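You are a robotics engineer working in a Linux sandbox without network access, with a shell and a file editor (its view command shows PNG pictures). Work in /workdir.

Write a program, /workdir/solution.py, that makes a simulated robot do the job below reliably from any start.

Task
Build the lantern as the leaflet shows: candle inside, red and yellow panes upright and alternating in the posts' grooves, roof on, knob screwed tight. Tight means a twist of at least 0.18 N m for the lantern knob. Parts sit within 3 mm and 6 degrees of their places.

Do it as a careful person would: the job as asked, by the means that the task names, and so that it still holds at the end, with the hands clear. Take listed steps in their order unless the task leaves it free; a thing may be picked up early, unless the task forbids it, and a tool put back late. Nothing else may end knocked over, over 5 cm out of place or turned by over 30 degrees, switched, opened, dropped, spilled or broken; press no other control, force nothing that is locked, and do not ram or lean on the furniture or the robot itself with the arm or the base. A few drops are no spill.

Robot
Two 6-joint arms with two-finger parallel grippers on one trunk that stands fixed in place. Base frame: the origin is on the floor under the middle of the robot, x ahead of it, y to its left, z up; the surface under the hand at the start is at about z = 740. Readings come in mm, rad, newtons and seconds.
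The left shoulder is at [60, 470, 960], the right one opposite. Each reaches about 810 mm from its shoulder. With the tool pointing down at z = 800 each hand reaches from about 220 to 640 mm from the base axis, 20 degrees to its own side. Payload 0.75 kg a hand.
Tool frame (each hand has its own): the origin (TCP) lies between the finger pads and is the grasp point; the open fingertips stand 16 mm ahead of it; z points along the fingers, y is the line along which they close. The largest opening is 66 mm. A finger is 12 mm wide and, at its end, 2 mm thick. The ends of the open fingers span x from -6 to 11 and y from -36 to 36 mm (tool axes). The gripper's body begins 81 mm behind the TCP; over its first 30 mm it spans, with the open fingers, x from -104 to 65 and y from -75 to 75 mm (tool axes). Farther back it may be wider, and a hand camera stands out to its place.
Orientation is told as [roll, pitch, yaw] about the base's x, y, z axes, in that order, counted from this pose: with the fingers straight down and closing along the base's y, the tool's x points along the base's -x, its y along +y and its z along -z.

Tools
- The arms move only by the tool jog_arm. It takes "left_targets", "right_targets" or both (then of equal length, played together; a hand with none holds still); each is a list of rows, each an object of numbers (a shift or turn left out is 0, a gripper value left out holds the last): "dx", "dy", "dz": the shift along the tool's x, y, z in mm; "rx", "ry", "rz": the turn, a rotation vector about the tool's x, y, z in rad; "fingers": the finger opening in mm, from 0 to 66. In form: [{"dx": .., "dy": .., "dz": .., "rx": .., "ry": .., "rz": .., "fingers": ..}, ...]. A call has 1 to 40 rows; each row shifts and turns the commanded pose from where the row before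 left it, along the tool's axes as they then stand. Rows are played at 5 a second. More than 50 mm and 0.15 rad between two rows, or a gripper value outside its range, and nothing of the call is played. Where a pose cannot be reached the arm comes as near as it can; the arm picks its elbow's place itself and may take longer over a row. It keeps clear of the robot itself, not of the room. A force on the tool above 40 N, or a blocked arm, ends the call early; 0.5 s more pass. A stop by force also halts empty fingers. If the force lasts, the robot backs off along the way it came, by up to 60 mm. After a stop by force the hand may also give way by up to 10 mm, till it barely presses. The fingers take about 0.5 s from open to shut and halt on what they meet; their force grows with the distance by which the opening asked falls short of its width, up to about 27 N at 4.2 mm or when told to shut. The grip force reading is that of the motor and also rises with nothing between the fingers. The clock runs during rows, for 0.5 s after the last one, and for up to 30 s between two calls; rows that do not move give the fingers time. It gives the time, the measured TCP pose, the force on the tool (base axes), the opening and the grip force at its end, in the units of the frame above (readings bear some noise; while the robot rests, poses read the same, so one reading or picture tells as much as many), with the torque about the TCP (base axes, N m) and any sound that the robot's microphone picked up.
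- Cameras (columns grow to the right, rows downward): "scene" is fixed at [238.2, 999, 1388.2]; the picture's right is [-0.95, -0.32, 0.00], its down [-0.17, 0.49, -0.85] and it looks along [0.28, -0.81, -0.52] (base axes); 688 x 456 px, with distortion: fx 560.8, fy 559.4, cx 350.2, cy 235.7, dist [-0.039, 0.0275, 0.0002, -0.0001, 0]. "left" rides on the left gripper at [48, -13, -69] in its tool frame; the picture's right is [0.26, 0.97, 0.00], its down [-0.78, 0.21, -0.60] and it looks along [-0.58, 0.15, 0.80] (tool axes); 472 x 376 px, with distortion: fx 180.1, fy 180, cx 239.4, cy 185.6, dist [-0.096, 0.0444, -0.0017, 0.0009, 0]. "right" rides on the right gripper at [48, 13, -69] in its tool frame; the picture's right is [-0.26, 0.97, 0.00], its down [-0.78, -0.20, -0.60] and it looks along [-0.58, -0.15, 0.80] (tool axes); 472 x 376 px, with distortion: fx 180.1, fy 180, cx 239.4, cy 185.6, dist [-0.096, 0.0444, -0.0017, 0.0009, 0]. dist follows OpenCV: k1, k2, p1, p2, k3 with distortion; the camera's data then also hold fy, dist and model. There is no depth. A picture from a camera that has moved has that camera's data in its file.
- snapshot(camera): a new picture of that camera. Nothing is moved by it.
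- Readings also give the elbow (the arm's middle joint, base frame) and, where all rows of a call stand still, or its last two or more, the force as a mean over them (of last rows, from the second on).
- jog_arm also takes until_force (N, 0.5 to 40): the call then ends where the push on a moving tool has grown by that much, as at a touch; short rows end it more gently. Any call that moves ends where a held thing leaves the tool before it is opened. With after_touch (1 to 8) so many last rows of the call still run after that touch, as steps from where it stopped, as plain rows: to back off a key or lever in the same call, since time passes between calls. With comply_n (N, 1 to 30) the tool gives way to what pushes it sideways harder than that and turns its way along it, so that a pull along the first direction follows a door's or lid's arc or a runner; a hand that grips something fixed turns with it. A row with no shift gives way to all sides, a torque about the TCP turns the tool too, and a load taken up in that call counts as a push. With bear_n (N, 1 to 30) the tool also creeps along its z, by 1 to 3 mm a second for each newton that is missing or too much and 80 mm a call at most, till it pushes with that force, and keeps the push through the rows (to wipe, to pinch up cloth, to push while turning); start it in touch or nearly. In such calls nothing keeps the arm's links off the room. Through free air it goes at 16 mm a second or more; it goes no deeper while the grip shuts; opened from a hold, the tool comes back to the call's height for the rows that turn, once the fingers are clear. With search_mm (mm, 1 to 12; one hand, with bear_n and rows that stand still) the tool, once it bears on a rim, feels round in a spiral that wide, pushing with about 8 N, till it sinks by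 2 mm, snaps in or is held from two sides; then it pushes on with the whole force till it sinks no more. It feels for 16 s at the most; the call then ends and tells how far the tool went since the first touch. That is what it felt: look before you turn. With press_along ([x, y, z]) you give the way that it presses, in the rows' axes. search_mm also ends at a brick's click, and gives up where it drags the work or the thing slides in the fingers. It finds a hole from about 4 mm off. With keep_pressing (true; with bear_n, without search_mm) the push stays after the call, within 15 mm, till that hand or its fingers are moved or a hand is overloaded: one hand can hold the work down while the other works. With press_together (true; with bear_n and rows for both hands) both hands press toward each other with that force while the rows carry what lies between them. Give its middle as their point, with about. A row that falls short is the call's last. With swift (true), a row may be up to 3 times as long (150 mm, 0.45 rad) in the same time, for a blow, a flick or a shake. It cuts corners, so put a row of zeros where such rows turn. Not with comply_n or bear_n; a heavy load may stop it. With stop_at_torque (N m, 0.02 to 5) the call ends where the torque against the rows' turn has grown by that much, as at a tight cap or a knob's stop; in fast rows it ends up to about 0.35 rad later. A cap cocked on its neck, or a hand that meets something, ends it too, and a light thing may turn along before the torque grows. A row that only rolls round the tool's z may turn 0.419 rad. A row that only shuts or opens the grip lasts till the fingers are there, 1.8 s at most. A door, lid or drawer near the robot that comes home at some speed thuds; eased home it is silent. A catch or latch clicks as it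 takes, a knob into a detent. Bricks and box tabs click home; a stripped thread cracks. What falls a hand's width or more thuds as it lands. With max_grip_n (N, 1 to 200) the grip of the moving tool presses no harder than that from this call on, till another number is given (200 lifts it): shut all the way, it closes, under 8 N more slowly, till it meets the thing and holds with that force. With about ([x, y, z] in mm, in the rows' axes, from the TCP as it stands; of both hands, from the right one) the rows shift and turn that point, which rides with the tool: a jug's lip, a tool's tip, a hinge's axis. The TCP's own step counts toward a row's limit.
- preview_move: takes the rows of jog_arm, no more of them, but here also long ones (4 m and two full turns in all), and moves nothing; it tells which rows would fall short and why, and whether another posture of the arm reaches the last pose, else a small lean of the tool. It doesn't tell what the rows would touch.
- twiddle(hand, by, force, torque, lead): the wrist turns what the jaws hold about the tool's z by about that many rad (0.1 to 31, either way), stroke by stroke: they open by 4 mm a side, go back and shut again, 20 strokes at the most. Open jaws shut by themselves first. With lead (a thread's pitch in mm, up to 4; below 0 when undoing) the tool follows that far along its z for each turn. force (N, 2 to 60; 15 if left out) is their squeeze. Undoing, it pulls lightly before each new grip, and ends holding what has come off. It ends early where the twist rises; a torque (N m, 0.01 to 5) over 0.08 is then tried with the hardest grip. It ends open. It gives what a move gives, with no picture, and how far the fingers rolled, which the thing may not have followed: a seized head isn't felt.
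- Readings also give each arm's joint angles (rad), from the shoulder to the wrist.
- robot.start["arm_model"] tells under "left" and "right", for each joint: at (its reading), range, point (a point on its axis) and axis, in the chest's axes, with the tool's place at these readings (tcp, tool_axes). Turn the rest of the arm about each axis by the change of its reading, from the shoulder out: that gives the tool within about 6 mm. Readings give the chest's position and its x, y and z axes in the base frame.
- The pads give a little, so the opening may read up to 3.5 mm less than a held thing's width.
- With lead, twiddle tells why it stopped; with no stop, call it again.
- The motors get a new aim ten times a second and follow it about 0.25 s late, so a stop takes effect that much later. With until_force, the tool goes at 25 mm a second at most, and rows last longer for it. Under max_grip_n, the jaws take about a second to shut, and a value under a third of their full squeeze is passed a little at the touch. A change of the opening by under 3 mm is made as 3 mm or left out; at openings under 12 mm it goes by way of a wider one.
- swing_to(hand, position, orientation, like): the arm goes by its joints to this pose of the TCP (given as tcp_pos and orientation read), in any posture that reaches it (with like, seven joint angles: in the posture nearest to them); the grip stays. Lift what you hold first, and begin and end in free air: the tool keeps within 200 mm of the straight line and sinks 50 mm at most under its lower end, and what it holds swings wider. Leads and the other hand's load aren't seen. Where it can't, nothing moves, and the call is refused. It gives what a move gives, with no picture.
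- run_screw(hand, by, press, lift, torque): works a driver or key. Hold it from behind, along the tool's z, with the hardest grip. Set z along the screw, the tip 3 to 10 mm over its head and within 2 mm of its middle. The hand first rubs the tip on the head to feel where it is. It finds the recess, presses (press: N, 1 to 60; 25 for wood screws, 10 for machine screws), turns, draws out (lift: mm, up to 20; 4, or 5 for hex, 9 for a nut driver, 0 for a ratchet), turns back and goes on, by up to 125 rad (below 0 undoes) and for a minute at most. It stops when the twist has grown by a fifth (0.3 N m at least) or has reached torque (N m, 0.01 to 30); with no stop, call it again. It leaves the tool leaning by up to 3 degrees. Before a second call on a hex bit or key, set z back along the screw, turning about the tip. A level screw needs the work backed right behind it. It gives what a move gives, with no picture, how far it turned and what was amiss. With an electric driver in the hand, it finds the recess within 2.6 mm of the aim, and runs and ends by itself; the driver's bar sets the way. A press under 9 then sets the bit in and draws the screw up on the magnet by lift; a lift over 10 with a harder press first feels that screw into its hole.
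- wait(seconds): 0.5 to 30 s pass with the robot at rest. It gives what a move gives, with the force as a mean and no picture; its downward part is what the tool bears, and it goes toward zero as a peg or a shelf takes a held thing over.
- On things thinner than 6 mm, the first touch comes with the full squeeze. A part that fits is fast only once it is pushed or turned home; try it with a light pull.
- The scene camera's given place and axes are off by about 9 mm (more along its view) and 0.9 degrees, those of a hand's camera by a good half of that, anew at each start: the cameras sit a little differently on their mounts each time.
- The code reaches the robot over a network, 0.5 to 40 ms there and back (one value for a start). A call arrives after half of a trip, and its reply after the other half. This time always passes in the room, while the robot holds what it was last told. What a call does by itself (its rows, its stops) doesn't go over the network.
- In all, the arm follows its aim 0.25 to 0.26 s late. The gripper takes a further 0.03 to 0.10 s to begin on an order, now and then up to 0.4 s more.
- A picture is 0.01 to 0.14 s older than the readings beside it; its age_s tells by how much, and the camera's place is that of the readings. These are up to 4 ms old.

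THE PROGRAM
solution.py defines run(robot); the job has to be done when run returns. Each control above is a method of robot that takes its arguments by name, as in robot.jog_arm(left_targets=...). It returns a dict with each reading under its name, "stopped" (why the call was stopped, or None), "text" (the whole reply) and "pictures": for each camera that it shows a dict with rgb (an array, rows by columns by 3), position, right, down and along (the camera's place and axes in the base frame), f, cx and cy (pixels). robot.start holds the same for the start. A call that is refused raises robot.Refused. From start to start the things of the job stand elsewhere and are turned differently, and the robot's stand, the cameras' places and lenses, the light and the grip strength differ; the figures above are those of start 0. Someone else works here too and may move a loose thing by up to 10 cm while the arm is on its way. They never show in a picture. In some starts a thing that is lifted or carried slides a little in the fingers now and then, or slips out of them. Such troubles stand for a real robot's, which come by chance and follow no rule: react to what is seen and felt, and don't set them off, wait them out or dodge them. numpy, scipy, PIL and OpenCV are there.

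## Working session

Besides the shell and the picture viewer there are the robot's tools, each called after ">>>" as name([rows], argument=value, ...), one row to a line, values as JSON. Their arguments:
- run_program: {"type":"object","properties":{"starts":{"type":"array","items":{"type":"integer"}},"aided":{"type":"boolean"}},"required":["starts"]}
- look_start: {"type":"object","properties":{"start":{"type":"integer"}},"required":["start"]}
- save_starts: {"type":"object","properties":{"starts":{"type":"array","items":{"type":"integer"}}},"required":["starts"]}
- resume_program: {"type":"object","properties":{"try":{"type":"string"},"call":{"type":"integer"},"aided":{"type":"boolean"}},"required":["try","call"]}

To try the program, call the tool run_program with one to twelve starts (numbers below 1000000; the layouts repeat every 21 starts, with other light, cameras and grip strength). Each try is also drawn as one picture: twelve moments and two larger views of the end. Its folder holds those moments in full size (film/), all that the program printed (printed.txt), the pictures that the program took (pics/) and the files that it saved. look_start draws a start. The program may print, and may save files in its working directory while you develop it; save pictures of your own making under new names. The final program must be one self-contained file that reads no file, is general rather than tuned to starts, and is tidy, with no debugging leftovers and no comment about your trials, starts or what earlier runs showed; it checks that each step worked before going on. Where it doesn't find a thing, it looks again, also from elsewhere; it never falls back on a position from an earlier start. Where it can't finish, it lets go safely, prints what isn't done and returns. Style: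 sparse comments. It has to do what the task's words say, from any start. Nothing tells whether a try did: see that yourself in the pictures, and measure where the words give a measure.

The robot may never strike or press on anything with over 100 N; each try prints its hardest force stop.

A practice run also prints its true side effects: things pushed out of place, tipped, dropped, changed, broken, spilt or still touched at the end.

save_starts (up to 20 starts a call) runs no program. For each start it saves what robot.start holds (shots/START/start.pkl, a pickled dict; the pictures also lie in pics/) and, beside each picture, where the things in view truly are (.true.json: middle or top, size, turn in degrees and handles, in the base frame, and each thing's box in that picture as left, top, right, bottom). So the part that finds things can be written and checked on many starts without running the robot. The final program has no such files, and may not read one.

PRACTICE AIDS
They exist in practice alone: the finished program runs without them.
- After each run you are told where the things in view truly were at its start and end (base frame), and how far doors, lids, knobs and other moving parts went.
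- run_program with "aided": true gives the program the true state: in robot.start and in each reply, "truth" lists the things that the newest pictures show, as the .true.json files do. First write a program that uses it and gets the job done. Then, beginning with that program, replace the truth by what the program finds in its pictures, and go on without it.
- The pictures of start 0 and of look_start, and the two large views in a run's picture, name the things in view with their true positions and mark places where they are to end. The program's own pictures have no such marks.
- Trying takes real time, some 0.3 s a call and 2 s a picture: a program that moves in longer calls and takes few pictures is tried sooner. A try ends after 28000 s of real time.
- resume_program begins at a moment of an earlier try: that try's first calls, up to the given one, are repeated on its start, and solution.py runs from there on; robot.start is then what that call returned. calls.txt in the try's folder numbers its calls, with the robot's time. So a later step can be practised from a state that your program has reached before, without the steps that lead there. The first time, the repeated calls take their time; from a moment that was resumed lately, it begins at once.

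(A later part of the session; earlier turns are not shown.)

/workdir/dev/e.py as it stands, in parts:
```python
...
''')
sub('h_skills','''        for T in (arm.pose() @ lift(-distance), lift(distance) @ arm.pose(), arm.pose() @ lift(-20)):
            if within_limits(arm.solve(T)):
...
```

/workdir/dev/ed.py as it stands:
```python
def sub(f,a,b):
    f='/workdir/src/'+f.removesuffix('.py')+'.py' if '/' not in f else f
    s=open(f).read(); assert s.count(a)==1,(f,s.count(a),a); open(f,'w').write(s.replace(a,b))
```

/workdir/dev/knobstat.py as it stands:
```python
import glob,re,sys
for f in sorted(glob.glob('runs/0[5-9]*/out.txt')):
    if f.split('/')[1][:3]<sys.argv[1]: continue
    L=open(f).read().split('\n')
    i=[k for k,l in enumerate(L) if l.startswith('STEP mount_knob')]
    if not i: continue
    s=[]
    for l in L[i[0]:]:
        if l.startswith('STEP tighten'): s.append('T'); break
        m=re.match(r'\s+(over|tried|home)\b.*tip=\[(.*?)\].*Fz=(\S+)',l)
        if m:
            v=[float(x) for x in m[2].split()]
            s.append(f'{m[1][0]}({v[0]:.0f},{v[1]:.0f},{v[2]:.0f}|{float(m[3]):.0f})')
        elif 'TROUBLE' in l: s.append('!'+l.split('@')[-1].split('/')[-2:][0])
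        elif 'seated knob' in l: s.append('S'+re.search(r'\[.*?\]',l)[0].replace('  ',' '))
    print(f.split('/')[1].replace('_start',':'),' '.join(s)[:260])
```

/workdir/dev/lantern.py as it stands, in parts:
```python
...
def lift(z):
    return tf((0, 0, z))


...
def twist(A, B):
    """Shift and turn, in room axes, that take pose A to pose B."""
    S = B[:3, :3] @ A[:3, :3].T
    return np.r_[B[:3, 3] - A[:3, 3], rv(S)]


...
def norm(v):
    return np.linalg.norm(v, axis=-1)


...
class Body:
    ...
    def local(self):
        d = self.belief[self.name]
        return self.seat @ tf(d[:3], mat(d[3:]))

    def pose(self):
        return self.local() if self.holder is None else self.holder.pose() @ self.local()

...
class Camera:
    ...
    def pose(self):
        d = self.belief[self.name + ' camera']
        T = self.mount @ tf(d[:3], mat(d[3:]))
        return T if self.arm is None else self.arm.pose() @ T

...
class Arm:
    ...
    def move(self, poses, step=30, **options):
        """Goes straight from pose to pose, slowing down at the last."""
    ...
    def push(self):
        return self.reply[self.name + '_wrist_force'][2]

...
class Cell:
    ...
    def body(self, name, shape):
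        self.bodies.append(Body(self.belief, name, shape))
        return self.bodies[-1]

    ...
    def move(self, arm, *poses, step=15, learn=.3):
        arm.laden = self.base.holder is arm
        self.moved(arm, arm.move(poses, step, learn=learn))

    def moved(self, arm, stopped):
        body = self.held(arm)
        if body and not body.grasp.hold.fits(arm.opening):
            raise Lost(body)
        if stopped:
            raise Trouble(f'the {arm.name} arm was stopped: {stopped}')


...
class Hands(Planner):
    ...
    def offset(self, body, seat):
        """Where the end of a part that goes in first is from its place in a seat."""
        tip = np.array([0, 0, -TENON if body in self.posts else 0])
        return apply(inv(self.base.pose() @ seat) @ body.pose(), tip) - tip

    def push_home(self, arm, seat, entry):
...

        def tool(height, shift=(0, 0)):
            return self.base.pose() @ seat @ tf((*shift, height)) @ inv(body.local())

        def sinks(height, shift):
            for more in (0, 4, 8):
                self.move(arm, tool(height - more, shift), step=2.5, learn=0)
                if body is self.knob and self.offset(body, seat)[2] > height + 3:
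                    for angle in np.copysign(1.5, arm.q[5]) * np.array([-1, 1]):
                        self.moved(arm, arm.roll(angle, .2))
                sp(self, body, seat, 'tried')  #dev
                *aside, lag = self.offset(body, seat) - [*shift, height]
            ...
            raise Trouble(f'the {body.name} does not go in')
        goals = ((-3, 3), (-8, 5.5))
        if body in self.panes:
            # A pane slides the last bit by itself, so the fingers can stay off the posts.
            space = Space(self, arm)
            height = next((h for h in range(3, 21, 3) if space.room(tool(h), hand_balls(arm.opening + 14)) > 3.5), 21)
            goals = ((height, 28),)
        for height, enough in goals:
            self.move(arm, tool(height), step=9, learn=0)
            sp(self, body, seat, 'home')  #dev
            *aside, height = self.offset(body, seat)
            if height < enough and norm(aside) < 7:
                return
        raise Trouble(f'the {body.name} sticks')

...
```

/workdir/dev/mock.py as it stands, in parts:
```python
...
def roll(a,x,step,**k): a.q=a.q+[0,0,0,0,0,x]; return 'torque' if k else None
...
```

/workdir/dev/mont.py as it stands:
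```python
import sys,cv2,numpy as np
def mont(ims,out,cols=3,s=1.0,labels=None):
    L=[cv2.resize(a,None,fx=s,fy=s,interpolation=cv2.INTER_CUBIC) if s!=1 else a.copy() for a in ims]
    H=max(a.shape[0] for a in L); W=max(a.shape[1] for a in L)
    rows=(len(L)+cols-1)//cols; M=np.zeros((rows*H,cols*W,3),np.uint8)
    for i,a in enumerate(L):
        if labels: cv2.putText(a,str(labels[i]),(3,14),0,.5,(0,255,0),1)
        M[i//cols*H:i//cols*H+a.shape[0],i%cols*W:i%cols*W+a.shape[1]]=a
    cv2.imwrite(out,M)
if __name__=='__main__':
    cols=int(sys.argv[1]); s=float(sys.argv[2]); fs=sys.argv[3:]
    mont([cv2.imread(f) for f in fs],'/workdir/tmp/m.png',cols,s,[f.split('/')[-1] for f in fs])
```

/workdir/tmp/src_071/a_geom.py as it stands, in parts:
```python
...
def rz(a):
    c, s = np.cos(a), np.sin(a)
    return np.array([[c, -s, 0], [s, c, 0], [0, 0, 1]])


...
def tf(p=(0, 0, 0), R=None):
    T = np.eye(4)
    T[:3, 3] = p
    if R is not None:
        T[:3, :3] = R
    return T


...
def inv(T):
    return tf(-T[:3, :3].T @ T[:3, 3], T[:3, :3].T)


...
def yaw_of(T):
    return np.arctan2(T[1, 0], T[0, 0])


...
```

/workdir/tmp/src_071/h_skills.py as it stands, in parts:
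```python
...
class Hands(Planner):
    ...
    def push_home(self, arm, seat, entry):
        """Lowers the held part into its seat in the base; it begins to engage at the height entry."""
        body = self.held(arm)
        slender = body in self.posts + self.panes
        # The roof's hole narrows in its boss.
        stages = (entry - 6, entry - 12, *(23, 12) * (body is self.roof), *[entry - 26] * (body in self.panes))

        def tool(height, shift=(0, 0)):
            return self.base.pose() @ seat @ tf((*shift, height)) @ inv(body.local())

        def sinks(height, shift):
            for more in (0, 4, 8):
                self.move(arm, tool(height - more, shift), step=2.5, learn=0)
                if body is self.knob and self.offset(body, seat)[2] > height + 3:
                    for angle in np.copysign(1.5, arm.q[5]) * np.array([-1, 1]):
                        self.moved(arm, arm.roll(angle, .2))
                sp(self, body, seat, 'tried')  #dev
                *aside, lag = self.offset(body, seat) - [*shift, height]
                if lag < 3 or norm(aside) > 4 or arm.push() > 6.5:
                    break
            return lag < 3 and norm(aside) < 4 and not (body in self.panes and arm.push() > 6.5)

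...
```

```bash
cd /workdir/dev; python3 - <<'E'
from ed import *
sub('h_skills','''        def tool(height, shift=(0, 0)):
            return self.base.pose() @ seat @ tf((*shift, height)) @ inv(body.local())

        def sinks(height, shift):
            for more in (0, 4, 8):
                self.move(arm, tool(height - more, shift), step=2.5, learn=0)
                if body is self.knob and self.offset(body, seat)[2] > height + 3:
                    for angle in np.copysign(1.5, arm.q[5]) * np.array([-1, 1]):
                        self.moved(arm, arm.roll(angle, .2))
''','''        def tool(height, shift=(0, 0), spin=0.0):
            return self.base.pose() @ seat @ tf((*shift, height), rz(spin)) @ inv(body.local())

        def press(height, shift=(0, 0), step=9):
            # Turned back while it is pressed, the knob would lock and wring itself out of the fingers.
            spin = yaw_of(inv(self.base.pose() @ seat) @ body.pose()) * (body is self.knob)
            self.move(arm, tool(height, shift, spin), step=step, learn=0)

        def sinks(height, shift):
            for more in (0, 4, 8):
                press(height - more, shift, 2.5)
                perched = body is self.knob and self.offset(body, seat)[2] > height + 3 and arm.push() > 6.5
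                if perched and arm.roll(np.clip(2.4 - arm.q[5], 0, 1.5), .2, stop_at_torque=.2):
                    return False
''')
sub('h_skills','''            self.move(arm, tool(height), step=9, learn=0)
''','''            press(height)
''')
E
cd /workdir; python3 dev/build.py; cp dev/probe.py solution.py; cat dev/mock.py | head -80; grep -n "def twist" -A4 src/a_geom.py
```

```text
import os; os.environ['OMP_NUM_THREADS']=os.environ['OPENBLAS_NUM_THREADS']='1'
from dbg import *; import lay,sys,io,contextlib,traceback
class Fake:
    Refused=Exception
    def __init__(s,st): s.start=st
rows=[0]
def follow(a,path,fingers=None,**k):
    a.q=np.array(path[-1]); rows[0]+=len(path)+3
    if fingers is not None: a.opening=fingers
def grip(a,o): a.opening=o if o else a.want; rows[0]+=6
Arm.follow=follow; Arm.grip=grip; Arm.settle=lambda *a,**k:True
LN.st=LN.sp=lambda *a:None
tk=Job.take
def take(c,b,p,*a,**k): p.arm.want=p.hold.width; return tk(c,b,p,*a,**k)
Job.take=take; Job.look=Job.sight=lambda *a,**k:[None,None]; Job.bears_out=lambda *a:True; Job.wedged=lambda *a:False; Body.seen=lambda b:b.name.startswith(("pane","knob"))
def roll(a,x,step,**k): a.q=a.q+[0,0,0,0,0,x]; return 'torque' if k else None
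Arm.roll=roll; Arm.torque=lambda a:.3+a.q[5]*9; Job.watch=lambda c,l:None
gk=Job.grip_knob
def grip_knob(c,a,r): a.want=28; c.knob.put(c.base,lift(KNOB_SEAT)); return gk(c,a,r)
Job.grip_knob=grip_knob
Job.gauge_knob=lambda *a:None
def one(s,jit=0):
    c=Job(Fake(pickle.load(open(f'/workdir/shots/{s}/start.pkl','rb')))); from_truth(c,lay.things(s)); rows[0]=0
    for a in c.arms: a.q=a.joints_for(leaning((330,a.side*520,1050),0,0))
    out=io.StringIO(); t0=time.time(); res='ok'
    with contextlib.redirect_stdout(out):
        try:
            for n in range(30):
                if not c.undone(): break
                step=c.next_step()
                step()
            else: res='LOOP'
        except Trouble as e: res=f'FAIL {step.__name__} {e} @'+'/'.join(f'{f.name}' for f in traceback.extract_tb(e.__traceback__)[2:]).replace('take/take','take')
    L=out.getvalue().splitlines()
    def short(l):
        w=l.replace('[',' ').replace(']',' ').split()
        if w[0]!='fetch': return l if w[0]=='site' else ''
        n=w[1]; cost,ch=w[-5:-3]
        if (n=='post' and float(cost)<3) or (n=='pane' and float(cost)<7) or (n=='roof' and float(cost)<2): return ''
        return f"{n}:{cost}/{ch}"+(f"@{w[-3]}{w[-2]}" if float(w[-1])<760 and n!='base' else '')
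    print(s,res,f'cpu{time.time()-t0:.0f} move{rows[0]/5:.0f}s |',' '.join(filter(None,map(short,L))),flush=True)
if __name__=='__main__':
    from multiprocessing import Pool
    S=[int(a) for a in sys.argv[1:]] or range(20)
    with Pool(2) as p: p.map(one,S,1)
92:def twist(A, B):
93-    """Shift and turn, in room axes, that take pose A to pose B."""
94-    S = B[:3, :3] @ A[:3, :3].T
95-    return np.r_[B[:3, 3] - A[:3, 3], rv(S)]
96-
```

```bash
cd /workdir/dev; python3 - <<'E'
from ed import *
sub('h_skills','''        def tool(height, shift=(0, 0), spin=0.0):
            return self.base.pose() @ seat @ tf((*shift, height), rz(spin)) @ inv(body.local())

        def press(height, shift=(0, 0), step=9):
            # Turned back while it is pressed, the knob would lock and wring itself out of the fingers.
            spin = yaw_of(inv(self.base.pose() @ seat) @ body.pose()) * (body is self.knob)
            self.move(arm, tool(height, shift, spin), step=step, learn=0)
''','''        def tool(height, shift=(0, 0)):
            return self.base.pose() @ seat @ tf((*shift, height)) @ inv(body.local())

        def press(T, step):
            # Turned back while it is pressed, the knob would lock and wring itself out of the fingers.
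            rest = twist(arm.pose(), T)
            self.move(arm, lift(rest[2]) @ arm.pose() if body is self.knob and rest[5] > .3 else T, step=step, learn=0)
''')
sub('h_skills','press(height - more, shift, 2.5)','press(tool(height - more, shift), 2.5)')
sub('h_skills','''            press(height)
''','''            press(tool(height), 9)
''')
sub('h_skills','''        slender = body in self.posts + self.panes
        # The roof''','''        slender, play = body in self.posts + self.panes, 7 if body is self.knob else 4
        # The roof''')
sub('h_skills','if lag < 3 or norm(aside) > 4 or arm.push() > 6.5:','if lag < 3 or norm(aside) > play or arm.push() > 6.5:')
sub('h_skills','return lag < 3 and norm(aside) < 4 and','return lag < 3 and norm(aside) < play and')
E
cd /workdir; python3 dev/build.py; cp dev/probe.py solution.py; sed -n '/def push_home/,/def insert/p' src/h_skills.py; cd dev; timeout 500 python3 mock.py 1 15 | tail -5
```

```text
    def push_home(self, arm, seat, entry):
        """Lowers the held part into its seat in the base; it begins to engage at the height entry."""
        body = self.held(arm)
        slender, play = body in self.posts + self.panes, 7 if body is self.knob else 4
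        # The roof's hole narrows in its boss.
        stages = (entry - 6, entry - 12, *(23, 12) * (body is self.roof), *[entry - 26] * (body in self.panes))

        def tool(height, shift=(0, 0)):
            return self.base.pose() @ seat @ tf((*shift, height)) @ inv(body.local())

        def press(T, step):
            # Turned back while it is pressed, the knob would lock and wring itself out of the fingers.
            rest = twist(arm.pose(), T)
            self.move(arm, lift(rest[2]) @ arm.pose() if body is self.knob and rest[5] > .3 else T, step=step, learn=0)

        def sinks(height, shift):
            for more in (0, 4, 8):
                press(tool(height - more, shift), 2.5)
                perched = body is self.knob and self.offset(body, seat)[2] > height + 3 and arm.push() > 6.5
                if perched and arm.roll(np.clip(2.4 - arm.q[5], 0, 1.5), .2, stop_at_torque=.2):
                    return False
                sp(self, body, seat, 'tried')  #dev
                *aside, lag = self.offset(body, seat) - [*shift, height]
                if lag < 3 or norm(aside) > play or arm.push() > 6.5:
                    break
            return lag < 3 and norm(aside) < play and not (body in self.panes and arm.push() > 6.5)

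        for misses, shift in enumerate(SEARCH * (2 if self.mishaps[body.grasp] and not slender else 1)):
            if slender:
                self.inspect(arm, tool(entry + 20))
                sp(self, body, seat, 'inspected')  #dev
            self.go(arm, tool(entry + 20), level=body is self.roof)
            if body is self.knob:
                self.gauge_knob(arm)
            for attempt in range(5):
                self.sight(arm, self.base, *[body] * (not slender), scale=.1 if attempt else 1,
                           without=slender and body, aside=body is self.roof or misses > 0 and not slender)
                self.move(arm, *[tool(entry + 18, shift)] * (attempt > 0), tool(entry + 6, shift), step=6, learn=.6)
                sp(self, body, seat, f'over {shift}')  #dev
                if norm(self.offset(body, seat)[:2] - shift) < 1.3:
                    break
            if all(sinks(height, shift) for height in stages if height > 0):
                break
            self.move(arm, tool(entry + 20, shift), step=6, learn=0)
        else:
            raise Trouble(f'the {body.name} does not go in')
        goals = ((-3, 3), (-8, 5.5))
        if body in self.panes:
            # A pane slides the last bit by itself, so the fingers can stay off the posts.
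            space = Space(self, arm)
            height = next((h for h in range(3, 21, 3) if space.room(tool(h), hand_balls(arm.opening + 14)) > 3.5), 21)
            goals = ((height, 28),)
        for height, enough in goals:
            press(tool(height), 9)
            sp(self, body, seat, 'home')  #dev
            *aside, height = self.offset(body, seat)
            if height < enough and norm(aside) < 7:
                return
        raise Trouble(f'the {body.name} sticks')

    def insert(self, arm, seat, entry):
15 ok cpu36 move660s | site [462. 259.] cost 0.6 now 3.6 [] base:0.3/l-30 site [462. 259.] cost -5.8 now 0.2 [] candle:3.1/l-48 pane:7.2/r-60>l22 knob:6.6/r-128>l0
1 ok cpu44 move733s | site [455. 193.] cost 1.2 now inf [] base:0.5/l-30 site [455. 193.] cost -5.5 now 0.5 [] candle:1.1/l-48 pane:7.0/r-60>l22 knob:7.2/r-128>l0
```

>>> run_program(starts=[222,220,205,223,224,225])

```text
start 222: the program ran to its end; ended at 1270 s after 633 calls; force stops 0; side effects: none; picture: runs/073_start222/film.png
truly, at the start (base frame, mm): lantern base middle [635.0, 112.0, 840.0], turned -86.0 degrees; battery candle middle [690.0, -76.0, 775.0], turned 12.0 degrees; lantern post middle [411.0, 453.0, 811.0], turned -163.0 degrees; lantern post middle [427.0, 400.0, 811.0], turned -163.0 degrees; lantern post middle [443.0, 347.0, 811.0], turned -163.0 degrees; lantern post middle [459.0, 467.0, 811.0], turned -163.0 degrees; lantern post middle [475.0, 414.0, 811.0], turned -163.0 degrees; lantern post middle [491.0, 361.0, 811.0], turned -163.0 degrees; yellow lantern pane middle [426.0, -91.0, 802.0], turned -85.0 degrees; red lantern pane middle [433.0, -184.0, 802.0], turned -85.0 degrees; yellow lantern pane middle [441.0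, -277.0, 802.0], turned -85.0 degrees; red lantern pane middle [490.0, -86.0, 802.0], turned -85.0 degrees; yellow lantern pane middle [497.0, -179.0, 802.0], turned -85.0 degrees; red lantern pane middle [504.0, -272.0, 802.0], turned -85.0 degrees; lantern roof middle [677.0, 486.0, 768.0], turned -17.0 degrees; lantern knob middle [600.0, -83.0, 754.0], turned -108.0 degrees
truly, at the end (base frame, mm): lantern base middle [464.0, 187.0, 840.0], turned -42.0 degrees; lantern post middle [395.0, 165.0, 817.0], turned -162.0 degrees; lantern post middle [518.0, 139.0, 817.0], turned -43.0 degrees; lantern post middle [449.0, 117.0, 817.0], turned -100.0 degrees; yellow lantern pane middle [483.0, 128.0, 824.0], turned 17.0 degrees; red lantern pane middle [422.0, 141.0, 824.0], turned 138.0 degrees; lantern roof middle [464.0, 188.0, 900.0], turned -42.0 degrees; lantern knob middle [464.0, 187.0, 948.0], turned -131.0 degrees; post holder middle [451.0, 407.0, 752.0], turned -73.0 degrees
END n=633 t=1269.5 cpu=146

start 220: the program ran to its end; ended at 1243 s after 606 calls; force stops 0; side effects: none; picture: runs/073_start220/film.png
truly, at the start (base frame, mm): lantern base middle [557.0, 245.0, 840.0], turned -25.0 degrees; battery candle middle [630.0, -112.0, 775.0], turned -23.0 degrees; lantern post middle [341.0, 548.0, 811.0], turned 177.0 degrees; lantern post middle [339.0, 493.0, 811.0], turned 177.0 degrees; lantern post middle [336.0, 438.0, 811.0], turned 177.0 degrees; lantern post middle [391.0, 545.0, 811.0], turned 177.0 degrees; lantern post middle [389.0, 490.0, 811.0], turned 177.0 degrees; lantern post middle [386.0, 435.0, 811.0], turned 177.0 degrees; yellow lantern pane middle [393.0, -48.0, 802.0], turned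 -88.0 degrees; red lantern pane middle [397.0, -141.0, 802.0], turned -88.0 degrees; yellow lantern pane middle [400.0, -234.0, 802.0], turned -88.0 degrees; red lantern pane middle [457.0, -45.0, 802.0], turned -88.0 degrees; yellow lantern pane middle [460.0, -138.0, 802.0], turned -88.0 degrees; red lantern pane middle [464.0, -231.0, 802.0], turned -88.0 degrees; lantern roof middle [570.0, 497.0, 768.0], turned -173.0 degrees; lantern knob middle [482.0, 46.0, 754.0], turned -175.0 degrees
truly, at the end (base frame, mm): lantern base middle [474.0, 262.0, 840.0], turned 151.0 degrees; lantern post middle [537.0, 227.0, 817.0], turned -31.0 degrees; lantern post middle [475.0, 190.0, 817.0], turned -90.0 degrees; lantern post middle [412.0, 297.0, 817.0], turned 151.0 degrees; lantern post middle [412.0, 225.0, 817.0], turned -149.0 degrees; yellow lantern pane middle [412.0, 261.0, 824.0], turned 91.0 degrees; yellow lantern pane middle [506.0, 209.0, 824.0], turned 31.0 degrees; red lantern pane middle [444.0, 208.0, 824.0], turned 151.0 degrees; lantern roof middle [475.0, 262.0, 900.0], turned 151.0 degrees; lantern knob middle [474.0, 262.0, 948.0], turned -136.0 degrees; post holder middle [363.0, 491.0, 752.0], turned -93.0 degrees; red red date dish middle [421.0, -836.0, 762.0], turned 2.0 degrees
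END n=606 t=1243.0 cpu=162

start 205: the program ran to its end; ended at 275 s after 79 calls; force stops 0; side effects: none; picture: runs/073_start205/film.png
truly, at the start (base frame, mm): lantern base middle [604.0, 153.0, 840.0], turned 168.0 degrees; battery candle middle [402.0, 84.0, 775.0], turned -174.0 degrees; lantern post middle [427.0, 510.0, 811.0], turned 166.0 degrees; lantern post middle [414.0, 456.0, 811.0], turned 166.0 degrees; lantern post middle [401.0, 403.0, 811.0], turned 166.0 degrees; lantern post middle [475.0, 498.0, 811.0], turned 166.0 degrees; lantern post middle [462.0, 445.0, 811.0], turned 166.0 degrees; lantern post middle [449.0, 391.0, 811.0], turned 166.0 degrees; yellow lantern pane middle [543.0, -83.0, 802.0], turned -110.0 degrees; red lantern pane middle [511.0, -170.0, 802.0], turned -110.0 degrees; yellow lantern pane middle [478.0, -257.0, 802.0], turned -110.0 degrees; red lantern pane middle [603.0, -105.0, 802.0], turned -110.0 degrees; yellow lantern pane middle [571.0, -193.0, 802.0], turned -110.0 degrees; red lantern pane middle [538.0, -280.0, 802.0], turned -110.0 degrees; lantern roof middle [656.0, 406.0, 768.0], turned 179.0 degrees; lantern knob middle [404.0, -125.0, 754.0], turned -131.0 degrees
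truly, at the end (base frame, mm): lantern base middle [604.0, 153.0, 840.0], turned 168.0 degrees; battery candle middle [402.0, 84.0, 775.0], turned -174.0 degrees; lantern post middle [427.0, 510.0, 811.0], turned 166.0 degrees; lantern post middle [414.0, 456.0, 811.0], turned 166.0 degrees; lantern post middle [401.0, 403.0, 811.0], turned 166.0 degrees; lantern post middle [475.0, 498.0, 811.0], turned 166.0 degrees; lantern post middle [462.0, 445.0, 811.0], turned 166.0 degrees; lantern post middle [449.0, 391.0, 811.0], turned 166.0 degrees; yellow lantern pane middle [543.0, -83.0, 802.0], turned -110.0 degrees; red lantern pane middle [511.0, -170.0, 802.0], turned -110.0 degrees; yellow lantern pane middle [478.0, -257.0, 802.0], turned -110.0 degrees; red lantern pane middle [603.0, -105.0, 802.0], turned -110.0 degrees; yellow lantern pane middle [571.0, -193.0, 802.0], turned -110.0 degrees; red lantern pane middle [538.0, -280.0, 802.0], turned -110.0 degrees; lantern roof middle [656.0, 406.0, 768.0], turned 179.0 degrees; lantern knob middle [404.0, -125.0, 754.0], turned -131.0 degrees
Not done: candle, posts, panes, roof, knob, tightening; the knob cannot be found.
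END n=79 t=274.6 cpu=81

start 223: the program ran to its end; ended at 1130 s after 559 calls; force stops 0; side effects: none; picture: runs/073_start223/film.png
truly, at the start (base frame, mm): lantern base middle [524.0, 31.0, 840.0], turned 178.0 degrees; battery candle middle [648.0, -121.0, 775.0], turned 68.0 degrees; lantern post middle [352.0, 303.0, 811.0], turned -165.0 degrees; lantern post middle [367.0, 250.0, 811.0], turned -165.0 degrees; lantern post middle [381.0, 197.0, 811.0], turned -165.0 degrees; lantern post middle [400.0, 317.0, 811.0], turned -165.0 degrees; lantern post middle [415.0, 263.0, 811.0], turned -165.0 degrees; lantern post middle [429.0, 210.0, 811.0], turned -165.0 degrees; yellow lantern pane middle [366.0, -179.0, 802.0], turned -64.0 degrees; red lantern pane middle [407.0, -263.0, 802.0], turned -64.0 degrees; yellow lantern pane middle [447.0, -347.0, 802.0], turned -64.0 degrees; red lantern pane middle [424.0, -152.0, 802.0], turned -64.0 degrees; yellow lantern pane middle [464.0, -236.0, 802.0], turned -64.0 degrees; red lantern pane middle [505.0, -319.0, 802.0], turned -64.0 degrees; lantern roof middle [606.0, 289.0, 768.0], turned 180.0 degrees; lantern knob middle [625.0, -295.0, 754.0], turned -94.0 degrees
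truly, at the end (base frame, mm): lantern base middle [408.0, 56.0, 840.0], turned 128.0 degrees; lantern post middle [380.0, -11.0, 817.0], turned -112.0 degrees; lantern post middle [336.0, 47.0, 817.0], turned -171.0 degrees; yellow lantern pane middle [415.0, -6.0, 824.0], turned 7.0 degrees; red lantern pane middle [359.0, 18.0, 824.0], turned -53.0 degrees; lantern roof middle [408.0, 56.0, 900.0], turned 127.0 degrees; lantern knob middle [408.0, 56.0, 948.0], turned 102.0 degrees; post holder middle [391.0, 257.0, 752.0], turned -75.0 degrees; pane holder middle [438.0, -248.0, 751.0], turned -64.0 degrees
  TROUBLE 242 the pane 2 is not where it was @mount_pane/fit/insert
END n=559 t=1129.8 cpu=137

start 224: the program ran to its end; ended at 1233 s after 573 calls; force stops 0; side effects: none; picture: runs/073_start224/film.png
truly, at the start (base frame, mm): lantern base middle [633.0, 238.0, 840.0], turned -119.0 degrees; battery candle middle [435.0, 282.0, 775.0], turned -15.0 degrees; lantern post middle [390.0, 462.0, 811.0], turned -177.0 degrees; lantern post middle [393.0, 407.0, 811.0], turned -177.0 degrees; lantern post middle [396.0, 352.0, 811.0], turned -177.0 degrees; lantern post middle [440.0, 465.0, 811.0], turned -177.0 degrees; lantern post middle [443.0, 410.0, 811.0], turned -177.0 degrees; lantern post middle [446.0, 355.0, 811.0], turned -177.0 degrees; yellow lantern pane middle [382.0, 28.0, 802.0], turned -93.0 degrees; red lantern pane middle [377.0, -65.0, 802.0], turned -93.0 degrees; yellow lantern pane middle [372.0, -158.0, 802.0], turned -93.0 degrees; red lantern pane middle [446.0, 25.0, 802.0], turned -93.0 degrees; yellow lantern pane middle [441.0, -68.0, 802.0], turned -93.0 degrees; red lantern pane middle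 [436.0, -161.0, 802.0], turned -93.0 degrees; lantern roof middle [640.0, 579.0, 768.0], turned 90.0 degrees; lantern knob middle [607.0, -119.0, 754.0], turned 20.0 degrees
truly, at the end (base frame, mm): lantern base middle [422.0, 625.0, 840.0], turned 149.0 degrees; lantern post middle [360.0, 662.0, 817.0], turned 148.0 degrees; lantern post middle [423.0, 698.0, 817.0], turned 90.0 degrees; lantern post middle [359.0, 590.0, 817.0], turned -150.0 degrees; red lantern pane middle [391.0, 680.0, 824.0], turned -150.0 degrees; yellow lantern pane middle [360.0, 626.0, 824.0], turned -90.0 degrees; lantern roof middle [422.0, 625.0, 900.0], turned 90.0 degrees; lantern knob middle [422.0, 625.0, 948.0], turned -78.0 degrees; post holder middle [417.0, 408.0, 752.0], turned -87.0 degrees; red red date dish middle [471.0, -786.0, 762.0], turned 2.0 degrees
  TROUBLE 432 the knob is not where it was @mount_knob/mount/shift/fetch/take/sight/sight
END n=573 t=1232.7 cpu=166

start 225: the program ran to its end; ended at 1140 s after 598 calls; force stops 0; side effects: none; picture: runs/073_start225/film.png
truly, at the start (base frame, mm): lantern base middle [526.0, 251.0, 840.0], turned 168.0 degrees; battery candle middle [633.0, 12.0, 775.0], turned 110.0 degrees; lantern post middle [373.0, 536.0, 811.0], turned 173.0 degrees; lantern post middle [366.0, 482.0, 811.0], turned 173.0 degrees; lantern post middle [358.0, 427.0, 811.0], turned 173.0 degrees; lantern post middle [422.0, 530.0, 811.0], turned 173.0 degrees; lantern post middle [415.0, 475.0, 811.0], turned 173.0 degrees; lantern post middle [408.0, 421.0, 811.0], turned 173.0 degrees; yellow lantern pane middle [416.0, 25.0, 802.0], turned -71.0 degrees; red lantern pane middle [447.0, -62.0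, 802.0], turned -71.0 degrees; yellow lantern pane middle [478.0, -150.0, 802.0], turned -71.0 degrees; red lantern pane middle [477.0, 46.0, 802.0], turned -71.0 degrees; yellow lantern pane middle [507.0, -41.0, 802.0], turned -71.0 degrees; red lantern pane middle [538.0, -129.0, 802.0], turned -71.0 degrees; lantern roof middle [579.0, 497.0, 768.0], turned 85.0 degrees; lantern knob middle [384.0, -241.0, 754.0], turned -83.0 degrees
truly, at the end (base frame, mm): lantern base middle [466.0, 259.0, 840.0], turned 149.0 degrees; lantern post middle [467.0, 331.0, 817.0], turned 89.0 degrees; lantern post middle [529.0, 294.0, 817.0], turned 29.0 degrees; lantern post middle [403.0, 224.0, 817.0], turned -151.0 degrees; yellow lantern pane middle [436.0, 313.0, 824.0], turned -151.0 degrees; red lantern pane middle [498.0, 312.0, 824.0], turned -31.0 degrees; lantern roof middle [467.0, 259.0, 900.0], turned 29.0 degrees; lantern knob middle [466.0, 259.0, 948.0], turned -154.0 degrees; post holder middle [390.0, 478.0, 752.0], turned -97.0 degrees; red red date dish middle [471.0, -786.0, 762.0], turned 2.0 degrees
  TROUBLE 311 the pane 1 is not where it was @mount_pane/fit/insert
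END n=598 t=1140.3 cpu=119
```

```bash
cd /workdir; cut -c1-200 runs/073_start205/out.txt | head -60; echo; head -12 runs/064_start205/out.txt | cut -c1-200; cat src/f_find.py
```

```text
    counts [np.int64(8), np.int64(6), np.int64(6), np.int64(5)]
    spot knob 0.30@[581. 792.] 0.29@[ 624. -228.] 0.28@[ 658. -235.]
    spot knob 0.30@[581. 792.] 0.29@[ 624. -228.] 0.28@[ 658. -235.]
    spot knob 0.30@[581. 792.] 0.29@[ 624. -228.] 0.28@[ 658. -235.]
    spot knob 0.30@[581. 792.] 0.29@[ 624. -228.] 0.28@[ 658. -235.]
    spot knob 0.30@[581. 792.] 0.25@[ 663. -212.] 0.25@[549. 793.]
    spot knob 0.30@[549. 813.] 0.28@[ 653. -208.] 0.25@[ 593. -175.]
    spot knob 0.30@[552. 813.] 0.26@[544. 791.] 0.26@[ 654. -208.]
    spot knob 0.28@[ 604. -243.] 0.27@[ 654. -207.] 0.26@[544. 791.]
    spot knob 0.29@[550. 812.] 0.28@[ 604. -243.] 0.28@[ 654. -208.]
    spot knob 0.29@[ 653. -208.] 0.28@[ 654. -204.] 0.24@[ 619. -230.]
    spot knob 0.22@[ 627. -173.] 0.22@[ 611. -239.] 0.21@[ 654. -208.]
    spot knob 0.23@[ 608. -207.] 0.22@[ 627. -173.] 0.21@[ 654. -208.]
    spot knob 0.25@[ 654. -208.] 0.23@[ 604. -242.] 0.21@[ 618. -229.]
    spot knob 0.23@[ 602. -240.] 0.23@[ 652. -200.] 0.23@[ 652. -206.]
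    spot knob 0.23@[ 653. -206.] 0.22@[ 617. -226.] 0.21@[ 602. -241.]
    spot knob 0.24@[ 602. -241.] 0.23@[ 652. -205.] 0.23@[ 652. -201.]
    spot knob 0.24@[ 602. -241.] 0.23@[ 653. -205.] 0.22@[ 652. -202.]
    spot knob 0.24@[ 602. -241.] 0.23@[ 653. -205.] 0.22@[ 652. -202.]
    spot knob 0.21@[ 611. -228.] 0.19@[ 613. -226.] 0.18@[ 611. -204.]
    spot knob 0.17@[ 630. -107.] 0.15@[ 620. -125.] 0.14@[ 578. -244.]
    spot knob 0.20@[ 613. -116.] 0.19@[572.  46.] 0.19@[ 636. -104.]
    spot knob 0.21@[ 628. -131.] 0.19@[ 631. -103.] 0.19@[573.  46.]
    spot knob 0.20@[ 627. -130.] 0.19@[ 632. -102.] 0.18@[573.  48.]
    spot knob 0.21@[ 627. -130.] 0.19@[ 631. -102.] 0.18@[573.  46.]
Not done: candle, posts, panes, roof, knob, tightening; the knob cannot be found.
END n=79 t=274.6 cpu=81

    counts [10, 5, 7, 9]
    spot knob 0.87@[ 413. -113.] 0.85@[ 415. -114.] 0.49@[ 408. -122.]
    spot knob 0.78@[ 413. -112.] 0.76@[ 412. -111.] 0.68@[ 407. -118.]
    spot candle 0.80@[400.  81.] 0.41@[548. 853.] 0.38@[548. 853.]
    spot candle 0.74@[400.  81.] 0.74@[400.  81.] 0.73@[400.  81.]
    redness [0.21 0.59 0.28 0.66 0.34 0.65]
    watch base:0.96/201 roof:0.99/198 candle:0.00/0 knob:0.88/34 post r:0.97/246 pane r:0.99/83 []
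STEP arrange call 35
site [461. 219.] cost 1.4 now inf []
fetch base 1.1 l-45 [461. 219. 740.]
   shut n=46 t=130 err=[ 1.8  0.4 -0.8] w=5.6
site skim 3.0 0.0 [ 0. 10.  0.] 180.0
# ---------------------------------------------------------------- finding things on the table

CELL = 4.0
MAP_X, MAP_Y = np.arange(230, 900, CELL), np.arange(-760, 860, CELL)
MAP = grid(MAP_X, MAP_Y).reshape(len(MAP_X), -1, 2)
OUTLOOKS = ((400, 430, 1070, 0, .1), (380, 170, 1060, 0, 0), (490, 140, 1040, -.5, .3), (460, 330, 1040, -1.4, 0),
            (570, 300, 1030, -2.7, -.5), (440, 230, 1030, 1.1, 0))
GLANCES = np.array([leaning((0, 0, 0), heading, tilt) @ tf((15, side * distance, -distance)) for heading, tilt, side, distance
                    in grid(circle(12), (0, -.35, .35, -.7, .7, -1, 1), (0, -.45, .45), (70, 120, 190, 250, 330))])


def lying(shape, droop=0.0):
    T = turn(ry(np.pi / 2 + droop)) @ tf(-shape.middle)
    return lift(-apply(T, shape.corners)[:, 2].min()) @ T


def spun(yaws, T=np.eye(4)):
    return [turn(rz(yaw)) @ T for yaw in yaws]


# For each shape: a colour that gives it away, and the ways in which it then rests on the table.
FACING = np.linspace(-1.3, 1.3, 17)
SIGNS = {
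    BASE: [(WOOD, spun(circle(6) / 6))],
    ROOF: [(RED, spun(circle(6) / 6))],
    POST_RACK: [(PINE, spun(np.pi + FACING))],
    PANE_RACK: [(PINE, spun(FACING - np.pi / 2))],
    CANDLE: [(GOLD, spun([0])), (GREY, spun([0]))],
    KNOB: [(GOLD, spun([0]) + spun(circle(16), lying(KNOB)))],
}
AFTER_A_FALL = {
    CANDLE: [(LYING_CANDLE, GOLD, spun(circle(20), lying(CANDLE)))],
    KNOB: [(KNOB, GOLD, spun(circle(16), lying(KNOB, .34)))],
}
SURROUNDINGS = Shape(*lathe(ANY, (34, -12), (34, 12)))


def chroma(rgb):
    rgb = np.asarray(rgb, np.float32)
    return (rgb - rgb.mean(-1, keepdims=True)) / (rgb.sum(-1, keepdims=True) + .1)


def likeness(rgb, colour):
    if colour == GREY:
        around = cv2.morphologyEx(rgb, cv2.MORPH_CLOSE, np.ones((9, 9)))
        dots = np.clip(((around - rgb).min(-1) - .04) / .15, 0, 1) * np.clip((around.min(-1) - .85) / .15, 0, 1)
        return cv2.dilate(dots, np.ones((3, 3)))
    seen, due = chroma(rgb), chroma(colour)
    along = seen @ unit(due).astype(np.float32)
    return np.clip((along / norm(due) - .4) / .35, 0, 1) * np.clip((along / (norm(seen) + 1e-6) - .9) / .06, 0, 1)


def covered(view, scene, margin=5):
    mask = np.zeros(view.free.shape, np.uint8)
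    for shape, T in scene:
        for solid in shape.solids:
            uv = view.project(apply(T, solid.corners))
            if np.abs(uv).max() < 2000:
                cv2.fillConvexPoly(mask, cv2.convexHull(np.round(uv).astype(np.int32)), 1)
    return cv2.dilate(mask, np.ones((margin, margin))) > 0


def colour_map(views, colour, height, scene):
    """How much each cell of the table, at a height over it, shows a colour that the scene does not explain."""
    X = np.dstack([MAP, np.full(MAP.shape[:2], TABLE_Z + height)])
    total = np.zeros((*MAP.shape[:2], 2))
    for view in views:
        free = view.free & ~covered(view, scene)
        uv = view.project(X)
        weight = view.sees(uv) * np.minimum(500 / norm(X - view.T[:3, 3]), 1.3) ** 2
        total += sample(np.dstack([likeness(view.img, colour) * free, free]).astype(np.float32), uv) * weight[..., None]
    return (total[..., 0] / np.maximum(total[..., 1], .5)).astype(np.float32)


def stencil(points):
    """A filter for the colour map that answers to a patch of this outline with none of its colour around."""
    size = int(norm(points).max() / CELL) + 6
    inside = np.zeros((2 * size + 1,) * 2, np.uint8)
    cv2.fillConvexPoly(inside, cv2.convexHull(np.round(points[:, ::-1] / CELL + size).astype(np.int32)), 1)
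    rim = cv2.dilate(inside, np.ones((11, 11))) - cv2.dilate(inside, np.ones((3, 3)))
    return (inside / inside.sum() - rim / rim.sum()).astype(np.float32)


def gold_share(views, T, scene):
    """How much of the gold around it a knob at T would account for."""
    own, total = 0, 1e-6
    for view in views:
        around = covered(view, [(SURROUNDINGS, tf(apply(T, (0, 0, 14))))]) & view.free & ~covered(view, scene)
        gold = likeness(view.img, GOLD) * around
        own, total = own + gold[covered(view, [(KNOB, T)], 3)].sum(), total + gold.sum()
    return own / total


def guesses(views, shape, colour, rests, scene, allowed):
    """Yields (strength, rough poses) for each place at which the colour hints at the shape."""
    corners = np.vstack([solid.corners for solid in shape.solids if solid.colour == colour])
    patches = [apply(rest, corners) for rest in rests]
    colours = colour_map(views, colour, patches[0][:, 2].mean(), scene)
    heat = np.array([cv2.filter2D(colours, -1, stencil(patch[:, :2] - patch[:, :2].mean(0)), borderType=cv2.BORDER_CONSTANT)
                     for patch in patches]) * allowed
    least = max(.25 * heat.max(), .15) if shape.radius > 80 else .04
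    for _ in range(3 if shape.radius > 80 else 24 if colour == GREY else 8):
        best, i, j = np.unravel_index(heat.argmax(), heat.shape)
        here = heat[:, i, j].copy()
        if here[best] < least:
            return
        yield here[best], [tf((*(MAP[i, j] - patches[k][:, :2].mean(0)), TABLE_Z)) @ rests[k]
                           for k in np.argsort(-here)[:3 if shape.radius > 80 else 24] if here[k] > .6 * here[best]]
        heat[:, norm(MAP - MAP[i, j]) < max(.4 * shape.radius, 24)] = 0


def align(views, group, T, scene, shift, spin, lean):
    """Slides and turns some (shape, seat) on the table from T to where their edges show best: (score, pose)."""
    pivot, members = apply(T, group[0][0].middle), [(shape, T @ seat) for shape, seat in group]
    fits = [(group[0][0].radius / 4, 0.0, np.zeros(6))]
    for view in views:
        outlines = [(Outline(view, *member, [m for m in members if m is not member] + scene), member[1]) for member in members]
        parts = [(view, outline, twist_slopes(view, M, outline.X, pivot)) for outline, M in outlines if len(outline) > 3]
        if parts:
            spread = np.diag([shift, shift, 150 * lean, lean, lean, spin]) ** 2
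            fits.append((sum(len(outline) for _, outline, _ in parts), *search(parts, spread, .4 if lean else .15)))
    points, scores, _ = zip(*fits)
    d = max(fits, key=lambda fit: fit[0] * fit[1])[2]
    return np.average(scores, weights=points), tf(pivot + [*d[:2], 0], rz(d[5])) @ tf(-pivot) @ T


class Lookout(Cell):
    def spot(self, views, body, near=None, radius=150, shunned=(), lean=0.0):
        """The (score, pose) at which a thing, with all that it bears, shows best on the table."""
        scene, found = self.scene_without(body), [(0.0, None, body.shape)]
        for view in views:
            self.take_in(view, [])
        allowed = np.minimum(*(norm(MAP - arm.shoulder[:2]) for arm in self.arms)) < 830
        allowed &= self.floor_gaps(MAP, [body]) > 0
        if self.span is not None:
            allowed &= self.within_bounds(MAP)
        for place in shunned:
            allowed &= norm(MAP - place[:2]) > 25
        if near is not None:
            allowed &= norm(MAP - near[:2]) < radius
        usual = CANDLE if body is self.candle else body.shape
        for shape, colour, rests in [(usual, *sign) for sign in SIGNS[usual]] + AFTER_A_FALL.get(usual, []) * body.tumbled:
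            group = [(shape, np.eye(4))] + [(b.shape, b.local()) for b in self.bodies if b.holder is body]
            for strength, poses in guesses(views, shape, colour, rests, scene, allowed):
                X = apply(poses[0], shape.points)
                best = sorted(views, key=lambda v: -v.sees(v.project(X)).mean() * v.f[0] / norm(X[0] - v.T[:3, 3]))[:3]
                tries = sorted((align(best, group, T, scene, 5 + shape.radius / 20, .12, lean) for T in poses), key=first)
                for _, T in tries[-3 if shape is KNOB else -2:]:
                    score, T = align(best, group, T, scene, 3.5, .06, lean)
                    score *= gold_share(best, T, scene) ** 3 if shape is KNOB and score > .3 else 1
                    score *= self.floor_gaps(apply(T, shape.middle)[:2], [body]) > 0
                    found.append((score * (1 if body is self.candle else min(strength / .5, 1) ** .5), T, shape))
        print('    spot', body.name, ' '.join(f'{s:.2f}@{T[:2, 3].round()}' for s, T, _ in sorted(found[1:], key=first)[::-1][:3])) if not lean else None  #dev
        score, T, body.shape = max(found, key=first)
        if body is self.base and len(group) > 1 and score:
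            score, T = max((align(views[-1:], group, T @ spin, scene, 2, .02, 0) for spin in turns(6)), key=first)
        return score, T

    def pin(self, view, body, T, shift):
        """Takes T for the place of a thing if the picture bears it out."""
        body.put(None, T)
        body.loosen([shift, shift, 0, 0, 0, .08], tf(body.middle()))
        self.take_in(view, [b for b in self.placed() if b is body or b.holder is body is not self.pane_rack])
        fit, points = self.showing(body)
        body.missing = fit < .5 or points < 12
        return not body.missing

    def foresight(self, body):
        """A function that tells how many edge points of a part an open hand would see from a pose, against known colours."""
        (x0, y0), (x1, y1) = self.span + [[-25, -150], [90, 200]]
        table = Solid(rect(x1 - x0, y1 - y0, (x0 + x1) / 2, (y0 + y1) / 2), TABLE_Z - 2, TABLE_Z - 1, (1, 1, 1))
        scene = self.scene_without(body) + [(Shape(table, Solid(rect(1e5, 1e5), 0, 1, ANY)), np.eye(4))]
        views = {arm: View(self.robot.start['pictures'][arm.name]) for arm in self.arms}
        for arm, view in views.items():
            view.T = arm.camera.mount
            view.hide([(FINGERS[side], tf((0, side * 30, 0))) for side in (1, -1)])

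        def points(arm, T):
            views[arm].T = T @ arm.camera.mount
            return len(Outline(views[arm], body.shape, body.pose(), scene))

        return points

    def glance(self, point, body=None, close=False, points=None):
        """Looks at a point from a place where nothing is in the way; each call for it takes another one."""
        options = []
        for arm in self.arms:
            poses = tf(point) @ GLANCES
            postures = arm.solve(poses)
            costs = (strain(postures) + norm(GLANCES[:, :3, 3]) / (25 if close else 100) + np.abs(postures - arm.q).max(1) / 3
                     + 3 * (self.held(arm) is not None) + np.where(poses[:, 2, 3] > TABLE_Z + (50 if close else 220), 0, np.inf))
            for place in self.tried:
                costs += 3 * (norm((poses @ arm.camera.mount)[:, :3, 3] - place) < 90)
            options += [(costs[k], arm, poses[k], postures[k]) for k in np.flatnonzero(costs < np.inf)]
        spaces, best = {arm: Space(self, arm, alone=True) for arm in self.arms}, (np.inf,)
        targets = point + grid(*[(-15, 15)] * 2, (0,))
        for cost, arm, T, q in sorted(options, key=first):
            if cost >= best[0]:
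                break
            held, move = self.held(arm), T @ inv(arm.pose())
            if spaces[arm].gaps(arm.balls(q, T, arm.opening if held else 60, self.bulk(held, arm.pose()))).min() > 16:
                scene = [(b.shape, move @ b.pose() if b.root() is held else b.pose())
                         for b in self.placed() if body not in (b, b.root())]
                eye = apply(move, arm.camera.pose()[:3, 3])
                cost += 6 * (cast(scene, eye, targets - eye)[0] < .97).mean()
                if points and cost < best[0]:
                    cost += max(60 - points(arm, T), 0) / 7
                best = min(best, (cost, arm, T), key=first)
        if best[0] == np.inf:
            return self.look_around()
        _, arm, T = best
        self.tried.append((T @ arm.camera.mount)[:3, 3])
        if self.held(self.other(arm)) is None:
            with suppress(Trouble):
                self.park(self.other(arm))
        self.go(arm, T, None if self.held(arm) else 60, level=self.held(arm) in (self.base, self.roof))
        return self.look(arm, [b for b in self.placed() if body not in (b, b.root())])

    def confirm(self, body):
        """Looks for a part at its seat from other places. If it is there but askew, it counts as loose again."""
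        holder, seat, askew, self.tried = body.holder, body.seat, [], body.seen_from
        for _ in range(5):
            view = self.glance(apply(body.pose(), body.shape.middle * 1.6), body, points=self.foresight(body))
            wedged = body in self.panes and holder is self.base and self.wedged(body, [view])
            body.put(holder, seat, SEATED * 6 + [0, 1, 3, 0, 0, 0])
            self.doubt(body)
            self.take_in(view)
            print('    confirm', body.name, f'{body.fit:.2f}/{body.points}', self.belief[body.name][:3].round(1))  #dev
            if body.seen(.55, 20) and self.in_seat(body, seat) and not wedged:
                body.put(holder, seat, SEATED * (1 if holder is self.base else 2))
                body.missing, body.seen_from = False, []
                return True
            askew += [body.pose()] if body.seen(.75, 30) or wedged else []
            if len(askew) > 1:
                body.put(None, askew[-1], SEATED * 5)
                body.missing = False
                return True
        return False

    def find(self, body, views=()):
        """Looks for a thing on the table, from more and more places, and checks each find from close by."""
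        near = None if body.seat is None else body.middle()
        places = grid((380, 520, 660), np.arange(-540, 700, 200), (TABLE_Z,))
        if near is not None:
            near[2] = TABLE_Z
            places = [near, near, *sorted(places, key=lambda place: norm(place - near))[:8]]
        views, shunned, self.tried = list(views), [], []
        for place in [None] * 3 * bool(views) + list(places):
            if place is not None:
                views.append(self.glance(place, body))
            score, T = self.spot(views, body, shunned=shunned)
            if score > .4:
                middle = apply(T, body.shape.middle)
                body.put(None, T)
                tried, self.tried = self.tried, []
                views.append(self.glance(middle, body, close=body.tumbled and body.shape.radius < 80))
                self.tried += tried
                score, T = self.spot(views[-1:], body, middle, 50)
                if score > .45 and self.pin(views[-1], body, T, 3):
                    return
                shunned.append(middle)
        raise Trouble(f'the {body.name} cannot be found')

    def redness(self, pane, views):
        X, seen = apply(pane.pose(), grid((-22, 0, 22), (0,), (30, 50, 75, 95))), []
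        others = [(p.shape, p.pose()) for p in self.panes if p is not pane]
        for view in views:
            eye, uv = view.T[:3, 3], view.project(X)
            clear = view.sees(uv) & (cast(others, eye, X - eye)[0] > 1) & (np.abs(unit(X - eye) @ pane.pose()[:3, 1]) > .3)
            rgb = sample(view.img, uv)[clear]
            seen += list(1 - rgb[:, 1] / np.maximum(rgb[:, 0], .05))
        return np.median(seen) if len(seen) > 4 else .44

    def tell_colours(self, views):
        """The three reddest panes are the red ones."""
        for _ in range(6):
            levels = np.array([self.redness(pane, views) for pane in self.panes])
            print('    redness', levels.round(2))  #dev
            if (levels > .5).sum() == 3 or (levels < .38).sum() == 3:
                break
            views.append(self.glance(self.pane_rack.middle() + 60 * UP))
        for rank, k in enumerate(np.argsort(levels)):
            self.panes[k].shape = PANES[YELLOW if rank < 3 else RED]

    def outlooks(self):
        views = []
        for arm in self.arms:
            self.park(self.other(arm))
            for x, y, z, heading, tilt in OUTLOOKS:
                self.go(arm, leaning((x, arm.side * y, z), arm.side * heading, tilt), 36)
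                views.append(self.look(arm, [], fingers=True))
        self.park(self.right)
        return views + [self.look_around([])]

    def survey(self):
        """Finds all things, and with them the errors of the arms and cameras."""
        views, large = self.outlooks(), [self.base, self.post_rack, self.roof, self.pane_rack]
        for body in large:
            finds = sorted(((*self.spot([view], body, lean=.03), view) for view in views[:-1]), key=first)[::-1]
            if not any(self.pin(view, body, T, 30) for score, T, view in finds[:3] if score > .3):
                body.seat = None
        counts = dict.fromkeys(large, 0)
        for view in sorted(views, key=lambda view: -len(view.outlines)):
            self.take_in(view, [b for b in self.placed() if b not in self.panes])
            for body in large:
                counts[body] += body.seen(.5, 30)
        print('    counts', list(counts.values()))  #dev
        for body in large:
            if counts[body] < 2:
                body.seat = None
        for body in [*large, self.knob, self.candle]:
            if body.seat is None:
                self.find(body, views)
        self.tell_colours(views)
        X = np.vstack([apply(b.pose(), b.shape.corners) for b in self.bodies])[:, :2]
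        self.span = np.array([X.min(0), X.max(0)])
```

```bash
cd /workdir; python3 dev/knobstat.py 073; ls runs/073_start205/pics | grep png | tr '\n' ' '
```

```text
073:220 o(-0,1,12|3) t(-0,1,8|11) o(0,0,13|0) t(0,2,1|3) h(0,2,1|12) S[-1.1 0.7 0.7] T
073:222 o(2,-1,16|2) o(3,-3,9|4) o(4,0,13|4) o(3,-1,9|3) o(2,-1,9|3) t(0,-1,6|2) t(0,0,2|15) h(0,0,2|9) S[0. 0.3 1.1] T
073:223 o(2,1,18|2) o(0,-0,11|2) t(0,1,5|0) t(0,1,2|9) h(0,1,2|9) S[-0.7 2.4 4.2] T
073:224 !sight o(0,-0,8|3) t(-1,0,3|3) h(-1,0,2|14) S[-1.1 -0.1 3.5] T
073:225 o(-1,-2,9|3) o(-0,-2,12|3) o(-1,-0,12|1) t(-1,-0,2|10) h(-1,-0,2|14) S[-1.3 -0.7 2.4] T
000_left.png 000_right.png 000_scene.png 006_left.png 009_left.png 011_left.png 014_left.png 016_left.png 019_left.png 023_right.png 026_right.png 028_right.png 031_right.png 033_right.png 036_right.png 039_scene.png 042_right.png 045_right.png 048_right.png 053_left.png 055_left.png 058_left.png 060_left.png 064_right.png 067_right.png 070_right.png 072_right.png 077_left.png 080_left.png 082_left.png 086_right.png 088_right.png 091_right.png 093_right.png 097_left.png 099_left.png 102_left.png 
```

```bash
cd /workdir; ls runs/073_start205/ov runs/073_start205/ck | tr '\n' ' '; python3 dev/mont.py 3 0.4 $(ls runs/073_start205/ov/*right.jpg | head -9)
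```

```text
runs/073_start205/ck:  runs/073_start205/ov: 0030_left.jpg 0030_right.jpg 0030_scene.jpg 0032_right.jpg 0034_right.jpg 0036_right.jpg 0039_left.jpg 0041_left.jpg 0043_left.jpg 0045_left.jpg 0048_right.jpg 0050_right.jpg 0052_right.jpg 0054_right.jpg 0058_left.jpg 0060_left.jpg 0062_left.jpg 0065_right.jpg 0067_right.jpg 0069_right.jpg 0071_right.jpg 0074_left.jpg 0076_left.jpg 0078_left.jpg 
```

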